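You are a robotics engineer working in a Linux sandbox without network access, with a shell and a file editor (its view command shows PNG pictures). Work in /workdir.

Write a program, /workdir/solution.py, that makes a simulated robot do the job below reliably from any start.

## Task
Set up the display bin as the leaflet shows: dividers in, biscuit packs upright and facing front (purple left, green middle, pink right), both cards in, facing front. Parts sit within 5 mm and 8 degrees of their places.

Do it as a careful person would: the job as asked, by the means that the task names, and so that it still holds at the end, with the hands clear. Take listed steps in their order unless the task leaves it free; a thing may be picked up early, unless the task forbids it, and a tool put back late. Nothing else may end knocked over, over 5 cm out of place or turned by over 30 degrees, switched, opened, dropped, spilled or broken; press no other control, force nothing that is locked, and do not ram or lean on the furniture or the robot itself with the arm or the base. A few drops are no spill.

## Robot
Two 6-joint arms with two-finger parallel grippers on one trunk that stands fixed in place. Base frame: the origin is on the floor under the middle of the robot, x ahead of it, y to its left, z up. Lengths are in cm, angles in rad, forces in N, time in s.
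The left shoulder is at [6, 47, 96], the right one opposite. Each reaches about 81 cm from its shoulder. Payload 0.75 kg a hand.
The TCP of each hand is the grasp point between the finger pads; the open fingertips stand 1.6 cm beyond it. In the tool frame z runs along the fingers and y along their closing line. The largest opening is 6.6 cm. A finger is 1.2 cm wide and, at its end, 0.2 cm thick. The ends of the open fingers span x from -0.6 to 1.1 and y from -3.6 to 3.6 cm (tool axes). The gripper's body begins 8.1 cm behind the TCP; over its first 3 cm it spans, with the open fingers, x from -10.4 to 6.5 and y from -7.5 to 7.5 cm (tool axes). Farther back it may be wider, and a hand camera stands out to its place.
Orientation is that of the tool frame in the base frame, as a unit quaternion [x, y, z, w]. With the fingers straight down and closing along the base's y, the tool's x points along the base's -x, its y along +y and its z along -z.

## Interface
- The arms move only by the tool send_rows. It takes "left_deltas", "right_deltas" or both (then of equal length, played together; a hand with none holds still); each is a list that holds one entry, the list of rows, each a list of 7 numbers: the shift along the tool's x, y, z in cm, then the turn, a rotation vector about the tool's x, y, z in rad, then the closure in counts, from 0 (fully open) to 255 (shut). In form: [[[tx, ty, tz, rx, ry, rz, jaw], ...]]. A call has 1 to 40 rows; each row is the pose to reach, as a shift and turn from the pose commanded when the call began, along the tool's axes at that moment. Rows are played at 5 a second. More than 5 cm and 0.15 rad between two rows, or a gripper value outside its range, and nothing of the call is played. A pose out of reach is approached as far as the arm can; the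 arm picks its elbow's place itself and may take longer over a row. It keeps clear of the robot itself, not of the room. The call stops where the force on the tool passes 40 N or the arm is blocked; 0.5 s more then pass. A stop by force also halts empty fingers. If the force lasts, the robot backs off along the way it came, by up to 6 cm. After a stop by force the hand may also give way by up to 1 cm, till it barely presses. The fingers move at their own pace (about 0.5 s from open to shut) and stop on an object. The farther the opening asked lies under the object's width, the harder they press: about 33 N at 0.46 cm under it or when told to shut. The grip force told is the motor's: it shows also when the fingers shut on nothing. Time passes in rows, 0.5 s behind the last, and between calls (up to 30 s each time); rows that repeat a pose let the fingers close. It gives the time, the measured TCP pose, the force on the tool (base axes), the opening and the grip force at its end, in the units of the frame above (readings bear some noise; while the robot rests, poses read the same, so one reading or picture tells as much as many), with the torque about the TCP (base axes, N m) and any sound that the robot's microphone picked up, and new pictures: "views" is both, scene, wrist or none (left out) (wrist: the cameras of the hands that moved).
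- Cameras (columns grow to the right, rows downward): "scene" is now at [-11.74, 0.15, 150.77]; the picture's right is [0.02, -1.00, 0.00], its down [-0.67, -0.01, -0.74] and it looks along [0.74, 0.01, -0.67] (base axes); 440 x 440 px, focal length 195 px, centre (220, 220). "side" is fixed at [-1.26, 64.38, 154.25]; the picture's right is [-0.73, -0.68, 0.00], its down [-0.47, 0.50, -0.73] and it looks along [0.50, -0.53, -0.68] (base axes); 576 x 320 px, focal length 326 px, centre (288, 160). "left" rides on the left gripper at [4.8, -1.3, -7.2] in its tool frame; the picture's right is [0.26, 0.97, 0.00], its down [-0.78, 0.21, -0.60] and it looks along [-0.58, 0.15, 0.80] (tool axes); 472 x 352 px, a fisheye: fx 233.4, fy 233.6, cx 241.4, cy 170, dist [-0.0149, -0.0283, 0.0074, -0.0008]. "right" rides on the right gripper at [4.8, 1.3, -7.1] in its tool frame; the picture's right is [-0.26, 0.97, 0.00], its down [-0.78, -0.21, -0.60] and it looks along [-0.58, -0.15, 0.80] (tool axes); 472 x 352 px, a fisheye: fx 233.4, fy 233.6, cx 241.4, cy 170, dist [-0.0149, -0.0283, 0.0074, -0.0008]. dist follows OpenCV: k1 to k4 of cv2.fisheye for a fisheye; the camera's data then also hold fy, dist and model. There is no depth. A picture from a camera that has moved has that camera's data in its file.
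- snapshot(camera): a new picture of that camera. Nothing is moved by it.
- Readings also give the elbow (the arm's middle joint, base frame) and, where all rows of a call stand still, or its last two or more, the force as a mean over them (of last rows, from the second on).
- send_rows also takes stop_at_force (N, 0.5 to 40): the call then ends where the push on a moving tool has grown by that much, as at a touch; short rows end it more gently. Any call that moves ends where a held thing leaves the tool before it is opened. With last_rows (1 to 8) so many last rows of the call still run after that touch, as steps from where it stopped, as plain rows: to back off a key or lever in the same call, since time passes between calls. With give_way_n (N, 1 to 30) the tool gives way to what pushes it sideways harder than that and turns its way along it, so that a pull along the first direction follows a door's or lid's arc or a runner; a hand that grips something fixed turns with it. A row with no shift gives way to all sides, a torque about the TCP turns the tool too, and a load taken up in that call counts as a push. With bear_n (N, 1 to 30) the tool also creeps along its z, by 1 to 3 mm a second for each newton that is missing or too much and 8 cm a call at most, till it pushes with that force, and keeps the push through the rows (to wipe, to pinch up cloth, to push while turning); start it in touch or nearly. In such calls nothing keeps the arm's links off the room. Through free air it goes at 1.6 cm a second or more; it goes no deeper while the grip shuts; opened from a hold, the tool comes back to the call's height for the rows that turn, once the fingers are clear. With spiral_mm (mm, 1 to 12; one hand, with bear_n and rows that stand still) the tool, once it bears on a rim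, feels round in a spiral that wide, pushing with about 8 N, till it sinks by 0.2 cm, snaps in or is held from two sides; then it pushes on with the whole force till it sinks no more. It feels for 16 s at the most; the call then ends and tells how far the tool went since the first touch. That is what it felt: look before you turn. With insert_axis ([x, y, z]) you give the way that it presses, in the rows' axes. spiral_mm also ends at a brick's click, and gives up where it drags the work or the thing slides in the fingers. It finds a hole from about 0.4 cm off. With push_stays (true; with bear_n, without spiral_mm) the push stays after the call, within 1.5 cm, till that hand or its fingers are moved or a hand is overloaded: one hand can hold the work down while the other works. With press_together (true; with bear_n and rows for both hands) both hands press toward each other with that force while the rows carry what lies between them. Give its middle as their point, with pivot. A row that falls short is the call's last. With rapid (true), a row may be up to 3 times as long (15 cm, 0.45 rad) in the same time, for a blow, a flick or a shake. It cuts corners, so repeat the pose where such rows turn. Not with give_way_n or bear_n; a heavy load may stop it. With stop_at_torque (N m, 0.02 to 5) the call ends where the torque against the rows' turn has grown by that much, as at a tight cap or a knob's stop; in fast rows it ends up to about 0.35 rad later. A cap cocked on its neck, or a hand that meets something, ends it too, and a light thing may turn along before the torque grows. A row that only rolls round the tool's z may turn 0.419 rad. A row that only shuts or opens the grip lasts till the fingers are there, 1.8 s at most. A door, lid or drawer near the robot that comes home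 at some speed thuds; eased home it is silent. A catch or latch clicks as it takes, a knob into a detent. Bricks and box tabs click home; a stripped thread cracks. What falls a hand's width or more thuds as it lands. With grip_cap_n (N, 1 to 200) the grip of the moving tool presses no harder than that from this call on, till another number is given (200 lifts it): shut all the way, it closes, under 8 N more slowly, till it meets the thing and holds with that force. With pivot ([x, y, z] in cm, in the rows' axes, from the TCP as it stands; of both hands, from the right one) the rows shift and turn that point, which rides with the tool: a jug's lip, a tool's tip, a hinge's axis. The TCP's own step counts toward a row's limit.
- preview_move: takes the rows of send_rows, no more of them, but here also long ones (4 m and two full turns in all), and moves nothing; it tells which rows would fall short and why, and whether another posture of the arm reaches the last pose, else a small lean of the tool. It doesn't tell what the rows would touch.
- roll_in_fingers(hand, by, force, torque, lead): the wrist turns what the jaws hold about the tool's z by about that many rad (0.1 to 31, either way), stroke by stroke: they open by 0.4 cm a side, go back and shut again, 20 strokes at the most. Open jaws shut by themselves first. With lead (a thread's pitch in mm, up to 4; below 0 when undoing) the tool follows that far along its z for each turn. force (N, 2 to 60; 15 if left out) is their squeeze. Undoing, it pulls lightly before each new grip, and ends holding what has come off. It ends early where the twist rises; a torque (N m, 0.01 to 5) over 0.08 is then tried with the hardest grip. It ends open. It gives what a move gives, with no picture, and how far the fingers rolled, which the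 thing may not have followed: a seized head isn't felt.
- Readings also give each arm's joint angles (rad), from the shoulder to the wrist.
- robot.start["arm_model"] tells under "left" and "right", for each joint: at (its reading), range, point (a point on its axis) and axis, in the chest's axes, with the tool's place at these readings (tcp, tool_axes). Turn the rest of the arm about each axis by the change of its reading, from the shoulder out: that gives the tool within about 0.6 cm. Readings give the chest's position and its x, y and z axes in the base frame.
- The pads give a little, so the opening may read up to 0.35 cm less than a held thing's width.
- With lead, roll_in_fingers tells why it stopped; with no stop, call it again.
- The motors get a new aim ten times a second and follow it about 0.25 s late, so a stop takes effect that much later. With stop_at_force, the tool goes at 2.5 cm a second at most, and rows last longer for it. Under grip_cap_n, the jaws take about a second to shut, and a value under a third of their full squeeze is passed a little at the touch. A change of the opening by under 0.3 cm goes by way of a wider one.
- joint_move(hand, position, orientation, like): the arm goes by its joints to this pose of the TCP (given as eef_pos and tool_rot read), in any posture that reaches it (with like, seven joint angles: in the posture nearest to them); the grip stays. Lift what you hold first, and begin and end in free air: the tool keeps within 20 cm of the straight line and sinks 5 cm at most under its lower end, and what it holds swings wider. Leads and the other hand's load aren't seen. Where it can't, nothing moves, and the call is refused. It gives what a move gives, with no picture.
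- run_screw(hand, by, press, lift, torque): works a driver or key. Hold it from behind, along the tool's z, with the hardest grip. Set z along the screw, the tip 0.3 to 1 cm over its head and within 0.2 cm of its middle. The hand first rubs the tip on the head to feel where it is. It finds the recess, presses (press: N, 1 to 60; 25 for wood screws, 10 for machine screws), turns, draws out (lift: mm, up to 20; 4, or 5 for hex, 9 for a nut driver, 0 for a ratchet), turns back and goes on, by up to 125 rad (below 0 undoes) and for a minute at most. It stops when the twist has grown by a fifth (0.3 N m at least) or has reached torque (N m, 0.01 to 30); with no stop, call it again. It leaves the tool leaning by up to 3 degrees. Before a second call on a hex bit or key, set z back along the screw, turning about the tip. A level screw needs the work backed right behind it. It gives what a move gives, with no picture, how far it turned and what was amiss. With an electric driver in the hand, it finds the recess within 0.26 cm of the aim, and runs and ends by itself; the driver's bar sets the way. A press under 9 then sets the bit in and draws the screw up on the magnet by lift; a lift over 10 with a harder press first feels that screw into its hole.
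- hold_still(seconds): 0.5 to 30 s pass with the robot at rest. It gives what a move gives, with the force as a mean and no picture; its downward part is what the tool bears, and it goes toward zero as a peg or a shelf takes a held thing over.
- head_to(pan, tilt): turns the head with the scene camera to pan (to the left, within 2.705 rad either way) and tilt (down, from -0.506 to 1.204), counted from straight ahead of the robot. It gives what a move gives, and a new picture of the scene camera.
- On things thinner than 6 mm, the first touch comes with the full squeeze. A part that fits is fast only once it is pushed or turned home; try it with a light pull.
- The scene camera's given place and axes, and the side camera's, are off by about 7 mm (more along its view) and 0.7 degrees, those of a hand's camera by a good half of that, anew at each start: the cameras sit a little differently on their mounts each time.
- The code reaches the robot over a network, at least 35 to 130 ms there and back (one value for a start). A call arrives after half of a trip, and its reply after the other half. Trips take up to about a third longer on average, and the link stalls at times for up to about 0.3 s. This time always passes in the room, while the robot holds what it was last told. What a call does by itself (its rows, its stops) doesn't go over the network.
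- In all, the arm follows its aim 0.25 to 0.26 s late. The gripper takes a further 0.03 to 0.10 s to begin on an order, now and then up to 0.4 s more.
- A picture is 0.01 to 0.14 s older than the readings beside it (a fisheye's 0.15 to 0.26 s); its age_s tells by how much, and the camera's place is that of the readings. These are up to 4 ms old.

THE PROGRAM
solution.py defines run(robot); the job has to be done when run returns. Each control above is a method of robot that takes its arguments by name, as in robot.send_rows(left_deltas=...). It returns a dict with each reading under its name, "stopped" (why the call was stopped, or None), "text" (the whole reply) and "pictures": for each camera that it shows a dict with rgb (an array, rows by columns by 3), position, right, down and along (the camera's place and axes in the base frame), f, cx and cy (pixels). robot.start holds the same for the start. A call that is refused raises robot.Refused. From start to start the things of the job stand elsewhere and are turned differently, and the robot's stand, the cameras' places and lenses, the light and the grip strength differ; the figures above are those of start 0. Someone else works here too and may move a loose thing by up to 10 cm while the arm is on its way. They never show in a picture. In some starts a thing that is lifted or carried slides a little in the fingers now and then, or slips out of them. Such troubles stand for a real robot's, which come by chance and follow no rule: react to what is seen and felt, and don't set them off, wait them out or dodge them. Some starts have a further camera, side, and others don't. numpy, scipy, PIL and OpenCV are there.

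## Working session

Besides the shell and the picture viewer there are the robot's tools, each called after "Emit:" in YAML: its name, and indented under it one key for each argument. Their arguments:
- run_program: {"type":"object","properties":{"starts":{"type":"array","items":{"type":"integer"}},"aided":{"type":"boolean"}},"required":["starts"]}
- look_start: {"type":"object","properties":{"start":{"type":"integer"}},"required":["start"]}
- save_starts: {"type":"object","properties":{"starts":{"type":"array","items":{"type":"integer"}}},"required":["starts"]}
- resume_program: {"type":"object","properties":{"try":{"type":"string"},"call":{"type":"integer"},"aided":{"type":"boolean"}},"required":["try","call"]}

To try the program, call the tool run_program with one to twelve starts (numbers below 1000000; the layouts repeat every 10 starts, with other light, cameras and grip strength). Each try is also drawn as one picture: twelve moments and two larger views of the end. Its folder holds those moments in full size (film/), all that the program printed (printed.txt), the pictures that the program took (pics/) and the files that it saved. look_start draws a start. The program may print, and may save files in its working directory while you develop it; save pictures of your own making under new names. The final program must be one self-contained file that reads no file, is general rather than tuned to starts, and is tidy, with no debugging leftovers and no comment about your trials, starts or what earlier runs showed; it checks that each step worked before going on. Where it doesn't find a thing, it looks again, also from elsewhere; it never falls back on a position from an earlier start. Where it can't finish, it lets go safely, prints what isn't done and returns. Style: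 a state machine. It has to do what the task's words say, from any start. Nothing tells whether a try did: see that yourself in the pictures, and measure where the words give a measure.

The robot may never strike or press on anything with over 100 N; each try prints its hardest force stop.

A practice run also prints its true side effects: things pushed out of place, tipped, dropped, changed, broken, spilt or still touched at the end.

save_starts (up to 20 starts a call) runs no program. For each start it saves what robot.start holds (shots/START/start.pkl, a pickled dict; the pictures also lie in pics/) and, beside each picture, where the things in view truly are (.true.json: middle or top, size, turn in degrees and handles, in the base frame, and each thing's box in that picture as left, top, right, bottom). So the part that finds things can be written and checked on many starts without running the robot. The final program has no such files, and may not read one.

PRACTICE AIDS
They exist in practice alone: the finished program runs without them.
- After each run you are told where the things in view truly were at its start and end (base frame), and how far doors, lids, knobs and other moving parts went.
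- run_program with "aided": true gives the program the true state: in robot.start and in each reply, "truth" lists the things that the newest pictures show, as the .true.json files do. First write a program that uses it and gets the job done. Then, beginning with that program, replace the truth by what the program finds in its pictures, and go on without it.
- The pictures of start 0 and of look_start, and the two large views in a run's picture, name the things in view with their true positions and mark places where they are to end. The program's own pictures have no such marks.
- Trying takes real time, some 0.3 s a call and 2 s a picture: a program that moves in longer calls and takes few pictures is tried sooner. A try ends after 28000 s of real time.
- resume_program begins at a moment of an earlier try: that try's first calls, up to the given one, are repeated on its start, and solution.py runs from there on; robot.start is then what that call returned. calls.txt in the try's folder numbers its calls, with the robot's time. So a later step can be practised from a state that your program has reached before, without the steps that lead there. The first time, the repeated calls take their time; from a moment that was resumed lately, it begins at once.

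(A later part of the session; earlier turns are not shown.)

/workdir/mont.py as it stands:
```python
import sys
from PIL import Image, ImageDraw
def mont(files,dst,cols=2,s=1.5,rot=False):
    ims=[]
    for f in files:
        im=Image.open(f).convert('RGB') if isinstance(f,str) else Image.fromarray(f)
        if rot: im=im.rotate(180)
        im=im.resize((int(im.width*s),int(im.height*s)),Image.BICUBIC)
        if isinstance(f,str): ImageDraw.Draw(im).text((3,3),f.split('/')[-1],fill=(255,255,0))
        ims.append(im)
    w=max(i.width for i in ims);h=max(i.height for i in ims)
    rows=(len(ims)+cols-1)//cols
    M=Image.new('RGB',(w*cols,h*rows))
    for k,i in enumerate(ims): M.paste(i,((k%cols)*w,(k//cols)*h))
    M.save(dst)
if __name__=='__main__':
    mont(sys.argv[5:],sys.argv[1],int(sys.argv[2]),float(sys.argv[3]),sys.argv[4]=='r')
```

```bash
cd /workdir; cat show.py; cat tr.py
```

```text
"""show.py RUN out cols scale n1 n2 ... (call numbers of snapshots, ranges a-b allowed) [raw] [crop=x0,y0,x1,y1]"""
from devtools import *
from PIL import Image
from mont import mont
class Run:
    def __init__(s,name):
        s.dir=sorted(glob.glob(f'/workdir/runs/{name}*'))[0]; s.log=pickle.load(open(s.dir+'/log.pkl','rb')); s.files=None
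        s.views={v['n']:v for v in s.log['views']}; s.calls={c[0]:c for c in s.log['calls']}
    def rgb(s,n):
        v=s.views[n]; F=sorted(glob.glob(f"{s.dir}/pics/*_{v['side']}.png"),key=lambda f:int(os.path.basename(f).split('_')[0]))
        mine=[w['n'] for w in s.log['views'] if w['side']==v['side']]; k=mine.index(n)-len(mine)
        for f in ([F[k]] if -k<=len(F) else [])+F:
            a=np.asarray(Image.open(f).convert('RGB'))
            if int(a.astype(np.int64).sum())==v['sum']: return a
    def view(s,n,g,arm=None):
        v=s.views[n]
        if arm is None:
            class F: start=pickle.load(open('/workdir/shots/0/start.pkl','rb'))
            arm=g['Arm'](F,v['side']); arm.mount,arm.error=v['mount'],v['error']; arm.lens=g['Lens'](dict(v['pic'],rgb=s.rgb(n)))
        arm.q,arm.width=v['q'],v['width']; V=g['View'](arm,dict(v['pic'],rgb=s.rgb(n))); V.number=n; return V
    def states(s,name=''): return sorted((int(os.path.basename(f)[:4]),os.path.basename(f)[5:-4]) for f in glob.glob(s.dir+f'/snaps/*{name}*'))
    def job(s,call,g,robot=None,state='*'):
        f=sorted(glob.glob(f'{s.dir}/snaps/{call:04d}_{state}.pkl'))[-1] if call>=0 else sorted(glob.glob(f'{s.dir}/snaps/*.pkl'))[-1]
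        class U(pickle.Unpickler):
            def persistent_load(u,p): return robot if p=='robot' else None if p=='none' else g['PLACES'][p] if isinstance(p,int) else g[p]
        return U(open(f,'rb')).load()[1]
    def painted(s,n,sc,raw=False,crop=None):
        im=cv2.resize((255*(s.rgb(n)/255.)**.8).astype(np.uint8),None,fx=sc,fy=sc,interpolation=cv2.INTER_CUBIC); best={}
        for f in s.log['fits']:
            if f['n']==n and f['uv'] is not None:
                key=(f['kind'],) if f['kind'] in('bin','group') else (f['kind'],*np.round(f['pose'][:3,3]/3))
                if key not in best or f['hits']>=best[key]['hits']: best[key]=f
        if not raw:
            for f in best.values():
                for a in f['uv'].astype(float): cv2.circle(im,tuple(((a+.5)*sc*16-8).astype(int)),13,(0,255,255) if f['score']>.7 else (255,0,0),-1,cv2.LINE_AA,4)
        im=np.ascontiguousarray(im[::-1,::-1])
        if crop: im=np.ascontiguousarray(im[int(crop[1]*sc):int(crop[3]*sc),int(crop[0]*sc):int(crop[2]*sc)])
        cv2.putText(im,'%d%s '%(n,s.views[n]['side'][0])+' '.join('%s%.2f/%d'%(f['kind'][:2],f['score'],f['count']) for f in best.values()),(3,14),0,.45,(255,255,0),1,cv2.LINE_AA)
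        return im
if __name__=='__main__':
    r=Run(sys.argv[1]); N=[]; crop=None
    for a in sys.argv[5:]:
        if a.startswith('crop='): crop=[int(x) for x in a[5:].split(',')]
        elif a!='raw': lo,hi=(a.split('-')*2)[:2]; N+=[n for n in r.views if int(lo)<=n<=int(hi)]
    print(N); mont([r.painted(n,float(sys.argv[4]),'raw' in sys.argv,crop) for n in N],f'/workdir/v/{sys.argv[2]}.png',int(sys.argv[3]),1)
"""tr.py RUN lo hi : goals, misses and forces of the moves"""
from show import *
g={}; load_src(g); globals().update({k:v for k,v in g.items() if k[0]!='_'})
def moves(name,lo,hi):
    r=Run(name); c=max(int(os.path.basename(f)[:4]) for f in glob.glob(r.dir+'/snaps/*') if int(os.path.basename(f)[:4])<=lo); job=r.job(c,g)
    for n,side,fn,before,goal,way,q,cmd,held in r.log['notes']:
        if lo<=n<=hi:
            arm=getattr(job.room,side); rep=r.calls[n][3]; P=arm.true_pose(goal)
            print(n,side[0],fn[:3],P[:3,3].round(1),'tilt %.0f'%np.degrees(np.arccos(-P[2,2])),'miss',(arm.true_pose(q)-P)[:3,3],'F',rep[side+'_wrist_force'],'w',rep[side+'_width'],'q2 %.3f q3 %.2f'%(goal[1],goal[2]))
    return r,job
if __name__=='__main__': moves(sys.argv[1],int(sys.argv[2]),int(sys.argv[3]))
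```

```bash
cd /workdir; cat src/b_arm.py
```

```text
# ---------------------------------------------------------------- arms

UPPER_ARM, FOREARM, HAND, CRANK = 30.594, 30.0, 19.97, np.arctan(0.2)
LOWEST = np.array([-2.9, -1.2, 0.45, -2.7, 0.3, -2.95])
HIGHEST = np.array([2.9, 1.168, 2.7, 2.7, 2.1, 2.95])
WIDEST = 6.6
# How far the true arm may differ from its readings: joint zeros, joint sag, foot, hand, hand's tilt.
ERROR_SIZES = np.r_[np.radians([1.2, 0.5, 0.5, 3.0, 3.0, 3.0]), np.radians([0.3, 0.2, 0.15, 0.15]),
                    spread(0.4, 0.25), spread(0.1, 0.15), np.radians([0.3, 0.3, 0.3])]


def finger_hulls(width):
    """Corner points of the convex pieces of both fingers, in the tool frame."""
    tip = [(-0.15, 0, 1.65), (0.8, 0, 1.65), (0.8, 0.27, 1.65), (-0.15, 0.27, 1.65), (1.65, 1.95, -2.5),
           (1.65, 0.4, -2.5), (-3.0, 0.72, -6.1), (-3.0, 2.6, -6.1), (1.0, 0.72, -6.1), (1.0, 2.6, -6.1)]
    root = [(1.6, 0.4, -2.4), (1.6, 2.0, -2.4), (2.3, 0.45, -3.7), (2.3, 2.2, -3.7), (2.45, 0.5, -4.7),
            (2.45, 2.4, -4.7), (1.5, 0.5, -7.0), (1.5, 3.0, -7.0), (-2.9, 0.7, -7.0), (-2.9, 3.0, -7.0)]
    return [(np.array(piece) + [0, width / 2, 0]) * [1, side, 1] for side in (1, -1) for piece in (tip, root)]


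def finger_skin(spacing):
    """Points along the edges of a shut finger on the +y side."""
    corners = [[(-0.15, 0, 1.65), (-3.0, 0.72, -6.1)], [(-0.15, 0.27, 1.65), (-3.0, 2.6, -6.1)],
               [(0.8, 0, 1.65), (1.65, 0.4, -2.5), (2.45, 0.5, -4.7)],
               [(0.8, 0.27, 1.65), (1.65, 1.95, -2.5), (2.45, 2.4, -4.7)]]
    return np.concatenate([np.linspace(a, b, int(abs(a[2] - b[2]) / spacing) + 1)
                           for line in corners for a, b in zip(line, line[1:])])


def fingers(opening, finger=finger_skin(0.5)):
    return np.r_[finger + [0, opening / 2, 0], (finger + [0, opening / 2, 0]) * [1, -1, 1]]


FINGER_BODY = Solids.box([-3.0, 0, -7.0], [2.45, 3.0, 1.65],
                         [([-7.75, 0, 2.85], [-0.15, 0, 1.65]), ([0, 4.15, 1.68], [0, 0.27, 1.65])])
# The rail, the bracket, the motor and the camera of a hand, and the forearm.
HAND_BOXES = (([-3.4, -7.5, -11.5], [3.2, 7.5, -6.8]), ([-10.6, -2.8, -15], [0, 2.8, -8]),
              ([-4, -4.5, -22], [4.5, 4.5, -8]), ([3, -3, -10], [6.5, 3, -6.2]))
FOREARM_BOX = ([-3.5, -4.5, -3], [3.5, 4.5, 33])
HAND_SKIN = np.concatenate([skin(*box, 3.5) for box in HAND_BOXES])
HAND_BODY = sum((Solids.box(*box) for box in HAND_BOXES), Solids())
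FOREARM_SKIN = skin(*FOREARM_BOX, 4.6)


class Arm:
    """One arm: its kinematics, what is known of its errors, and its moves."""

    def __init__(self, robot, side):
        self.robot, self.side = robot, side
        self.sign = 1.0 if side == "left" else -1.0
        start = robot.start
        self.shoulder = np.add(start["arm_model"][side]["point"][1], np.round(start["chest position"], 1))
        self.error = np.zeros(len(ERROR_SIZES))
        self.aim, self.lost, self.held = None, True, None
        self.way = np.zeros(6)
        self.opening = WIDEST
        self.note(start)
        self.goal = self.q
        picture = start["pictures"][side]
        axes = Rotation.from_matrix(np.stack([picture[key] for key in ("right", "down", "along")], 1))
        self.lens = Lens(picture)
        self.mount = inv(self.read_pose(self.q)) @ frame(axes.as_matrix(), picture["position"])

    def note(self, reply):
        R = Rotation.from_quat(reply[self.side + "_tool_rot"]).as_matrix()
        self.q = self.solve(frame(R, reply[self.side + "_eef_pos"]))
        self.width = reply[self.side + "_width"]
        if self.held:
            self.held.pose = self.pose @ self.held.grasp

    def links(self, q):
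        """The frames of the turned shoulder, the forearm at the elbow, the wrist and the tool."""
        swung = frame(rot([0, 0, q[0]]), self.shoulder)
        elbow = swung @ frame(rot([0, q[1], 0])) @ frame(rot([0, q[2], 0]), [6.0, 0, 30.0])
        wrist = elbow @ frame(rot([0, 0, q[3]]), [0, 0, FOREARM]) @ frame(rot([0, q[4], 0]))
        return swung, elbow, wrist, wrist @ frame(rot([0, 0, q[5]]), [0, 0, HAND])

    def read_pose(self, q):
        return self.links(q)[3]

    def solve(self, pose):
        """The joint angles at which the motors read this pose."""
        x, y, z = pose[:3, 3] - HAND * pose[:3, 2] - self.shoulder
        bend = np.arccos(np.clip((x * x + y * y + z * z - UPPER_ARM ** 2 - FOREARM ** 2)
                                 / (2 * UPPER_ARM * FOREARM), -1, 1))
        swing = np.arctan2(y, x)
        lean = np.arctan2(np.hypot(x, y), z) - np.arctan2(FOREARM * np.sin(bend), UPPER_ARM + FOREARM * np.cos(bend))
        M = (rot([0, 0, swing]) @ rot([0, lean + bend, 0])).T @ pose[:3, :3]
        return np.array([swing, lean - CRANK, bend + CRANK, np.arctan2(M[1, 2], M[0, 2]),
                         np.arccos(np.clip(M[2, 2], -1, 1)), np.arctan2(M[2, 1], -M[2, 0])])

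    def loads(self, q):
        """Gravity's share on the shoulder, the elbow and the two first wrist joints."""
        swung, elbow, wrist, _ = self.links(q)
        hand = np.cross(wrist[:3, 2], [0, 0, -1.0])
        out = swung[:3, 0]
        shoulder = 0.02 * (elbow[:3, 3] - self.shoulder) @ out + 0.42 * elbow[:3, 2] @ out + 0.09 * hand @ swung[:3, 1]
        return np.array([shoulder, hand @ swung[:3, 1], hand @ elbow[:3, 2], hand @ wrist[:3, 1]])

    def true_pose(self, q, error=None):
        e = (self.error if error is None else error) * ERROR_SIZES
        sag = np.r_[0, e[6:10] * (self.loads(q) - [0.8, 0.4, 0, 0.4]), 0]
        swung, _, _, tool = self.links(q + e[:6] + sag)
        foot = frame(p=self.shoulder)
        pose = foot @ from_six(e[10:16]) @ inv(foot) @ tool @ from_six(e[16:22])
        return frame(rot(swung[:3, :3] @ e[22:25]) @ pose[:3, :3], pose[:3, 3])

    @property
    def pose(self):
        return self.true_pose(self.q)

    def skin(self, q):
        """Points on the forearm, the hand and what it holds."""
        parts = [HAND_SKIN, fingers(self.width)]
        if self.held:
            parts.append(carry(self.held.grasp, self.held.skin))
        return np.r_[carry(self.true_pose(q), np.concatenate(parts)), carry(self.links(q)[1], FOREARM_SKIN)]

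    def body(self):
        """The solids of the forearm and the hand as they stand."""
        finger = FINGER_BODY.at(shift(y=self.width / 2))
        hand = HAND_BODY + finger + finger.at(np.diag([1.0, -1, 1, 1]))
        return hand.at(self.pose) + Solids.box(*FOREARM_BOX).at(self.links(self.q)[1])

    def joints_for(self, pose, slack=0.0):
        """Joint angles that truly bring the tool to the pose, or None where it is out of reach."""
        zeros = self.error[:6] * ERROR_SIZES[:6]
        aim = pose
        for _ in range(3):
            q = self.solve(aim) - zeros
            if (q < LOWEST - slack - 0.15).any() or (q > HIGHEST + slack + 0.15).any():
                return None
            miss = pose @ inv(self.true_pose(q))
            aim = miss @ aim
        q = self.solve(aim) - zeros
        inside = (q > LOWEST - slack).all() and (q < HIGHEST + slack).all()
        return q if inside else None

    def reserve(self, pose):
        """About how many cm the pose lies inside the arm's reach; below zero outside it."""
        q = self.solve(pose) - self.error[:6] * ERROR_SIZES[:6]
        wrist = np.linalg.norm(pose[:3, 3] - HAND * pose[:3, 2] - self.shoulder)
        return min(59.8 - wrist, 30 * (HIGHEST - q).min(), 30 * np.delete(q - LOWEST, 2).min())

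    def over(self, pose, cm):
        """The pose raised, and drawn toward the shoulder as far as the arm's reach asks for."""
        pose = raised(pose, cm)
        return shift(*unit((self.shoulder - pose[:3, 3]) * [1, 1, 0]) * np.clip(-self.reserve(pose), 0, 2.5)) @ pose

    def command(self, q, way):
        """The pose to ask for so that the joints, moving the given ways, come to rest at q."""
        load = self.loads(q)
        sag = np.array([0, 1 + 25 * load[0], 5.4 + 3.6 * load[1], 9.5 * load[2], 1 + 4.6 * load[3], 0])
        friction = np.array([1.7, 2.8 + 13.7 * load[0], 7.2 + 2.1 * load[1], 2.3, 3.0, 3.3])
        asked = q + (way * friction - sag) / 1000
        asked[1] = min(asked[1], HIGHEST[1] + 0.02)
        asked[2] = max(asked[2], 0.3)
        return self.read_pose(asked)

    def sync(self):
        """Makes the commanded pose known again; the hand has to be in free air."""
        aim = self.command(self.q, np.zeros(6))
        quaternion = Rotation.from_matrix(aim[:3, :3]).as_quat()
        self.note(self.robot.joint_move(hand=self.side, position=aim[:3, 3].tolist(), orientation=quaternion.tolist()))
        self.aim, self.goal, self.way, self.lost = aim, self.q, np.zeros(6), False

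    def send(self, aims, **options):
        """Plays commanded poses as rows. Returns whether all were played."""
        poses = []
        for aim in aims:
            last = poses[-1] if poses else self.aim
            cm, degrees = apart(last, aim)
            count = int(max(cm / 4.6, degrees / 8.0)) + 1
            poses += [blend(last, aim, (i + 1) / count) for i in range(count)]
        jaw = 255 * (1 - self.opening / WIDEST)
        while poses:
            rows = [to_six(inv(self.aim) @ pose) for pose in poses[:40]]
            count = next((i for i, row in enumerate(rows) if np.linalg.norm(row[3:]) > 2.0), len(rows))
            rows = [[*map(float, row), float(jaw)] for row in rows[:count]]
            reply = self.robot.send_rows(**{self.side + "_deltas": [rows]}, **options)
            self.note(reply)
            self.aim, poses = poses[count - 1], poses[count:]
            if reply["stopped"] or "out of reach" in reply["text"]:
                self.aim, self.goal, self.way = self.command(self.q, np.zeros(6)), self.q, np.zeros(6)
                self.lost = True
                return False
        return True

    def follow(self, path, **options):
        """Moves through a list of joint angles, making up for the joints' sag and friction."""
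        aims = []
        for q in path:
            self.way = np.clip(self.way + (q - self.goal) / 0.002, -1, 1)
            self.goal = q
            aims.append(self.command(q, self.way))
        return self.send(aims, **options)

    def joint_path(self, q, start=None):
        start = self.goal if start is None else start
        count = int(np.max(np.abs(q - start) * [16, 16, 12, 9, 9, 8])) + 2
        parts = np.arange(1, count + 1) / count
        return [start + (q - start) * part for part in 0.5 * parts + 0.25 * (1 - np.cos(np.pi * parts))]

    def lines(self, poses, step):
        """Moves along straight lines through the poses, by so many cm a row."""
        path = []
        for start, end in zip([self.true_pose(self.goal), *poses], poses):
            cm, degrees = apart(start, end)
            count = int(max(cm / step, degrees / (5 * step))) + 1
            path += [self.joints_for(blend(start, end, (i + 1) / count), 0.05) for i in range(count)]
        if any(q is None for q in path):
            raise Trouble(f"the {self.side} hand cannot reach along its way")
        if not self.follow(path):
            raise Trouble(f"the {self.side} hand was stopped")

    def line(self, pose, step=1.5):
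        self.lines([pose], step)

    def haul(self, pose):
        """Goes to the pose against a steady drag, asking for as much more as the hand has lagged."""
        start = self.pose
        for part in [*np.linspace(0, 1, int(apart(start, pose)[0] / 1.5) + 2)[1:], 1]:
            lag = np.clip((self.true_pose(self.goal) - self.pose)[:3, 3], -1.5, 1.5)
            self.line(shift(*lag) @ blend(start, pose, part), 0.5)

    def miss(self, pose, points):
        """How far points that ride with the tool are from where they would be with the tool at the pose."""
        return np.linalg.norm(carry(self.pose, points) - carry(pose, points), axis=1).max()

    def settle(self, pose, tolerance, points=((0, 0, 1.0),), tries=5):
        """Corrects the hand's place by its readings."""
        q, extra = self.joints_for(pose, 0.04), np.zeros(6)
        for _ in range(tries):
            if q is None or self.miss(pose, points) < tolerance:
                break
            left = q - self.q
            extra = np.where(extra * left > 0, extra, 0) + 0.35 * left
            self.goal, self.way = q, np.clip(left / 0.002, -1, 1)
            self.send([self.command(q + extra, self.way)])
        return self.miss(pose, points)

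    def grip(self, opening, force=None):
        self.opening = opening
        self.send([self.aim], **({} if force is None else {"grip_cap_n": force}))
        return self.width
```

```bash
cd /workdir; grep -n "" runs/027_start22/trace.txt | sed -n 1,60p | cut -c1-200
```

```text
1:== 0 choose t=0
2:== 0 calibrate t=0
3:== 32 survey t=40
4:  leaflet 0.98/315 [71.67  4.31 74.42] 0.5957408737335925
5:  rack 0.92/134 [-0.6 -0.3 -0.   0.  -0.   0.5]
6:  plate 0 0.72/83 [-0.9 -0.1 -0.5 -4.2 -0.1  0. ]
7:  plate 1 0.99/161 [-0.1  0.6 -2.7 -3.1 -0.  -0. ]
8:  plate 2 0.96/133 [ 0.2  0.5 -2.3 -3.7 -0.  -0.1]
9:  plate 3 0.88/136 [-0.8  0.9 -2.4 -4.2 -0.  -0. ]
10:== 103 choose t=158
11:== 103 pull_bin t=158
12:== 123 choose t=187
13:== 123 take_plate t=187
14:  rack 0.96/46 [-0.2  0.2  0.1 -0.   0.  -0. ]
15:  plate 0 0.94/55 [ 0.7  0.3 -0.9 -0.4  0.   0. ]
16:  plate 1 0.88/67 [ 0.3  0.2 -2.6 -5.9 -0.3  0.1]
17:  plate 2 0.91/43 [ 2.3  0.  -2.8 -6.3  0.  -0. ]
18:  plate 3 0.85/43 [ 6.6  0.  -3.5 -6.4 -0.  -0.1]
19:== 126 pull_rack t=193
20:== 130 choose t=207
21:== 130 take_plate t=207
22:  rack 1.00/64 [ 0.4 -0.8  0.6 -0.   0.  -1. ]
23:  plate 0 0.83/55 [-3.6 -0.4  1.1  1.6  0.  -0. ]
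24:  plate 1 0.97/64 [ 0.1  0.4  2.   5.9  0.  -0.1]
25:  plate 2 0.98/45 [ 0.3  0.6 -3.5 -7.2  0.  -0. ]
26:  plate 3 0.88/39 [6.6 0.3 2.5 4.8 0.  0. ]
27:== 133 pull_rack t=211
28:== 133 shift_pack t=211
29:== 141 put_down t=225
30:== 147 choose t=235
31:== 147 take_plate t=235
32:  rack 0.89/45 [-1.6 -3.4  0.1  0.   0.   0.3]
33:  plate 0 0.95/55 [ 0.   0.2  1.   5.5  0.1 -0. ]
34:  plate 1 0.99/54 [-1.2  0.2  1.6  6.6 -0.1  0.1]
35:  plate 2 1.00/47 [ 0.4  0.7 -3.4 -7.2  0.1  0. ]
36:  plate 3 0.87/39 [ 5.5 -0.8  1.2  2.1  0.1  0.1]
37:== 151 pull_rack t=242
38:== 155 choose t=257
39:== 155 take_plate t=257
40:  rack 0.92/49 [ 0.8 -0.2  0.3  0.   0.   0.1]
41:  plate 0 0.98/55 [-0.4 -0.4  1.7  2.3  0.1  0. ]
42:  plate 1 0.98/67 [-0.6  0.3  1.8  6.7  0.3 -0. ]
43:  plate 2 1.00/47 [ 0.2  0.5 -3.6 -7.4  0.1  0. ]
44:  plate 3 0.94/41 [-5.4 -0.7  1.   1.8 -0.3 -0.1]
45:== 158 pull_rack t=261
46:== 158 shift_pack t=261
47:== 165 put_down t=272
48:== 172 choose t=287
49:== 172 take_plate t=287
50:  rack 0.98/48 [1.  0.  0.3 0.  0.  0.4]
51:  plate 0 0.96/55 [-0.9  0.1  1.2  5.9  0.1  0. ]
52:  plate 1 0.96/55 [-0.5  0.1  1.8  6.2  0.2 -0.1]
53:  plate 2 1.00/47 [ 0.2  0.6 -3.6 -7.5  0.1 -0. ]
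54:  plate 3 0.94/41 [-5.8 -0.8  1.2  2.1 -0.2 -0.1]
55:== 176 pull_rack t=296
56:== 180 choose t=308
57:== 180 take_plate t=308
58:  rack 0.96/48 [ 1.5 -0.7  0.2  0.   0.  -0.7]
59:  plate 0 0.95/55 [-0.   0.1  1.3  5.7  0.1  0. ]
60:  plate 1 0.98/67 [-0.4  0.3  2.   6.2  0.1 -0.1]
```

```bash
cd /workdir; grep -n -B6 -A6 "stopped" runs/027_start23/trace.txt | cut -c1-300 | head -60; grep -h "\[call" runs/027_start*/trace.txt | cut -c1-260 | head -50
```

```text
163-  off [-0.21 -0.26  0.41 -0.22  1.25  0.41]
164-  grasp 0.81/47 [-0.3 -0.  -0.1  0.  -0.  -0.5] 2.05
165-placed green pack 1 0.91/33 [ 0.5 -0.3 -0.2  0.3 -0.8  0.5]
166-== 634 choose t=1092
167-== 634 take_pack t=1092
168-== 642 hand_over t=1103
169:  [call 644] stopped in row 9 (left hand): the held thing left the tool; the commanded pose is now the measured one []
170:pink pack 5, hand_over: the left hand was stopped on its way
171-== 644 recover t=1111
172-== 646 choose t=1114
173-== 646 search t=1114
174-== 706 choose t=1224
175-== 706 take_pack t=1224
176-== 714 hand_over t=1236
  [call 644] stopped in row 9 (left hand): the held thing left the tool; the commanded pose is now the measured one []
  [call 434] stopped in row 4 (right hand): the held thing left the tool; the commanded pose is now the measured one []
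  [call 186] stopped in row 4 (right hand): the held thing left the tool; the commanded pose is now the measured one []
  [call 500] stopped in row 4 (left hand): the held thing left the tool; the commanded pose is now the measured one []
  [call 554] stopped in row 5 (right hand): the held thing left the tool; the commanded pose is now the measured one []
  [call 572] stopped in row 20 (right hand): the held thing left the tool; the commanded pose is now the measured one []
  [call 899] stopped in row 29 (left hand): the arm was blocked (arm near the other arm); the commanded pose is now the measured one []
  [call 902] None ['right hand out of reach, approached as far as the arm can: row 3 (row 3: the arm would meet the other arm; short by 1.2 cm and 0.0 rad)']
  [call 904] None ['right hand out of reach, approached as far as the arm can: row 1 (row 1: the arm would meet the other arm; short by 1.4 cm and 0.0 rad)']
  [call 908] None ['right hand out of reach, approached as far as the arm can: row 1 (row 1: the arm would meet the other arm; short by 1.2 cm and 0.017 rad)']
  [call 911] None ['right hand out of reach, approached as far as the arm can: row 1 (row 1: the arm would meet the other arm; short by 2.0 cm and 0.017 rad)']
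  [call 913] None ['right hand out of reach, approached as far as the arm can: row 1 (row 1: the arm would meet the other arm; short by 1.4 cm and 0.017 rad)']
  [call 917] None ['right hand out of reach, approached as far as the arm can: row 1 (row 1: the arm would meet the other arm; short by 1.6 cm and 0.017 rad)']
  [call 921] None ['right hand out of reach, approached as far as the arm can: row 1 (row 1: the arm would meet the other arm; short by 1.5 cm and 0.017 rad)']
  [call 924] None ['right hand out of reach, approached as far as the arm can: row 1 (row 1: the arm would meet the other arm; short by 1.9 cm and 0.017 rad)']
  [call 927] None ['right hand out of reach, approached as far as the arm can: row 1 (row 1: the arm would meet the other arm; short by 1.8 cm and 0.017 rad)']
  [call 930] None ['right hand out of reach, approached as far as the arm can: row 1 (row 1: the arm would meet the other arm; short by 2.0 cm and 0.017 rad)']
  [call 933] None ['right hand out of reach, approached as far as the arm can: row 1 (row 1: the arm would meet the other arm; short by 1.9 cm and 0.017 rad)']
  [call 936] None ['right hand out of reach, approached as far as the arm can: row 1 (row 1: the arm would meet the other arm; short by 1.8 cm and 0.017 rad)']
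  [call 939] None ['right hand out of reach, approached as far as the arm can: row 1 (row 1: the arm would meet the other arm; short by 1.9 cm and 0.017 rad)']
```

```bash
cd /workdir; grep -v "^  plate\|^  rack" runs/027_start22/trace.txt | sed -n 20,75p | cut -c1-200; python tr.py 027_start22 158 200
```

```text
== 158 pull_rack t=261
== 158 shift_pack t=261
== 165 put_down t=272
== 172 choose t=287
== 172 take_plate t=287
== 176 pull_rack t=296
== 180 choose t=308
== 180 take_plate t=308
== 183 pull_rack t=312
== 183 shift_pack t=312
left divider, shift_pack: the right hand met something on its way down
== 192 recover t=329
== 195 choose t=333
== 195 take_plate t=333
== 199 pull_rack t=343
== 199 shift_pack t=343
left divider, shift_pack: a pack is not where it was
== 203 recover t=354
== 205 choose t=356
== 205 search t=356
== 230 choose t=400
== 230 take_plate t=400
== 233 pull_rack t=406
== 233 shift_pack t=406
left divider, shift_pack: a pack is not where it was
== 236 recover t=412
== 238 choose t=414
== 238 search t=414
== 262 choose t=454
== 262 take_plate t=454
== 265 pull_rack t=459
== 265 shift_pack t=459
left divider, shift_pack: a pack is not where it was
== 268 recover t=464
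== 270 choose t=467
== 270 search t=467
== 294 choose t=507
== 294 take_plate t=507
== 297 pull_rack t=513
== 297 shift_pack t=513
left divider, shift_pack: a pack is not where it was
== 300 recover t=518
== 302 choose t=521
== 302 search t=521
== 326 choose t=561
== 326 take_plate t=561
== 329 pull_rack t=567
== 329 shift_pack t=567
left divider, shift_pack: a pack is not where it was
== 332 recover t=572
== 334 choose t=575
== 334 search t=575
== 358 choose t=614
== 358 take_plate t=614
== 361 pull_rack t=620
== 361 shift_pack t=620
159 r fol [ 54.9 -45.5  82.1] tilt 10 miss [0.01 0.11 0.09] F [-4.0, 1.1, 0.6] w 6.6 q2 0.599 q3 1.52
162 r fol [ 54.9 -45.4  78.5] tilt 10 miss [-0.02  0.03  0.07] F [0.3, 0.2, 1.1] w 6.6 q2 0.666 q3 1.54
163 r fol [ 54.9 -45.4  76.1] tilt 10 miss [-0.01  0.05 -0.02] F [-0.6, 0.6, 1.8] w 6.6 q2 0.715 q3 1.54
164 r gri [ 54.9 -45.4  76.1] tilt 10 miss [-0.02  0.05 -0.16] F [-1.6, 0.9, 3.0] w 5.78 q2 0.715 q3 1.54
165 r fol [ 54.9 -45.4  82.1] tilt 10 miss [-0.02 -0.06  0.03] F [1.1, -0.8, -2.7] w 5.78 q2 0.599 q3 1.52
167 r fol [ 37.2 -39.7  81. ] tilt 10 miss [-0.08 -0.04  0.02] F [1.3, 0.6, 1.4] w 5.78 q2 0.290 q3 2.13
168 r fol [ 37.2 -39.7  76.1] tilt 10 miss [-0.08  0.02  0.03] F [-0.3, 0.2, 1.5] w 5.78 q2 0.424 q3 2.14
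169 r gri [ 37.2 -39.7  76.1] tilt 10 miss [-0.09 -0.01 -0.02] F [1.1, 1.1, 1.8] w 6.57 q2 0.424 q3 2.14
170 r fol [ 37.2 -39.7  82. ] tilt 10 miss [0.02 0.14 0.09] F [-0.4, -0.5, -3.1] w 6.57 q2 0.265 q3 2.12
174 r fol [ 55.  -39.6  90. ] tilt 34 miss [-0.02  0.01  0.19] F [0.6, 0.9, -1.3] w 6.57 q2 0.258 q3 1.91
177 r fol [ 66.2 -34.2  86.6] tilt 12 miss [ 0.05 -0.05  0.01] F [-5.9, -1.1, -0.2] w 0.0 q2 0.917 q3 0.77
178 r fol [ 66.2 -34.2  83.6] tilt 12 miss [-0.14  0.07  0.03] F [1.1, -0.3, 1.3] w 0.0 q2 0.942 q3 0.82
179 r fol [ 66.2 -34.2  81.6] tilt 12 miss [-0.1   0.06  0.06] F [0.5, -0.2, 1.5] w 0.0 q2 0.965 q3 0.84
180 r fol [ 59.9 -31.5  86. ] tilt 12 miss [ 0.06 -0.16  0.07] F [0.6, -0.4, -2.2] w 0.0 q2 0.679 q3 1.23
181 r fol [ 49.2 -35.   89.5] tilt 40 miss [-0.1  -0.07  0.02] F [3.4, 1.3, -1.0] w 6.6 q2 0.153 q3 2.14
185 r fol [ 44.5 -32.   82.1] tilt 10 miss [0.14 0.02 0.09] F [-2.8, -2.4, 0.5] w 6.6 q2 0.505 q3 1.69
188 r fol [ 44.5 -32.   78.5] tilt 10 miss [-0.05  0.01  0.08] F [0.7, 0.5, 1.5] w 6.6 q2 0.578 q3 1.71
189 r fol [ 44.5 -32.   76.1] tilt 10 miss [0.3  0.24 1.48] F [-9.2, -2.0, 25.1] w 6.5 q2 0.631 q3 1.71
190 r set [ 44.5 -32.   76.1] tilt 10 miss [0.49 0.28 1.43] F [-10.8, -3.9, 30.1] w 6.5 q2 0.631 q3 1.71
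191 r set [ 44.5 -32.   76.1] tilt 10 miss [0.59 0.33 1.43] F [-9.3, -2.8, 31.0] w 6.53 q2 0.631 q3 1.71
192 r set [ 44.5 -32.   76.1] tilt 10 miss [0.61 0.33 1.43] F [-6.0, -1.5, 28.6] w 6.53 q2 0.631 q3 1.71
195 r fol [ 44.3 -31.8  83.9] tilt 10 miss [0.07 0.07 0.05] F [1.2, 0.6, -2.5] w 6.6 q2 0.475 q3 1.68
197 r fol [ 49.7 -35.2  89.5] tilt 40 miss [-0.06  0.03 -0.  ] F [3.2, 2.1, -0.7] w 6.6 q2 0.165 q3 2.13
```

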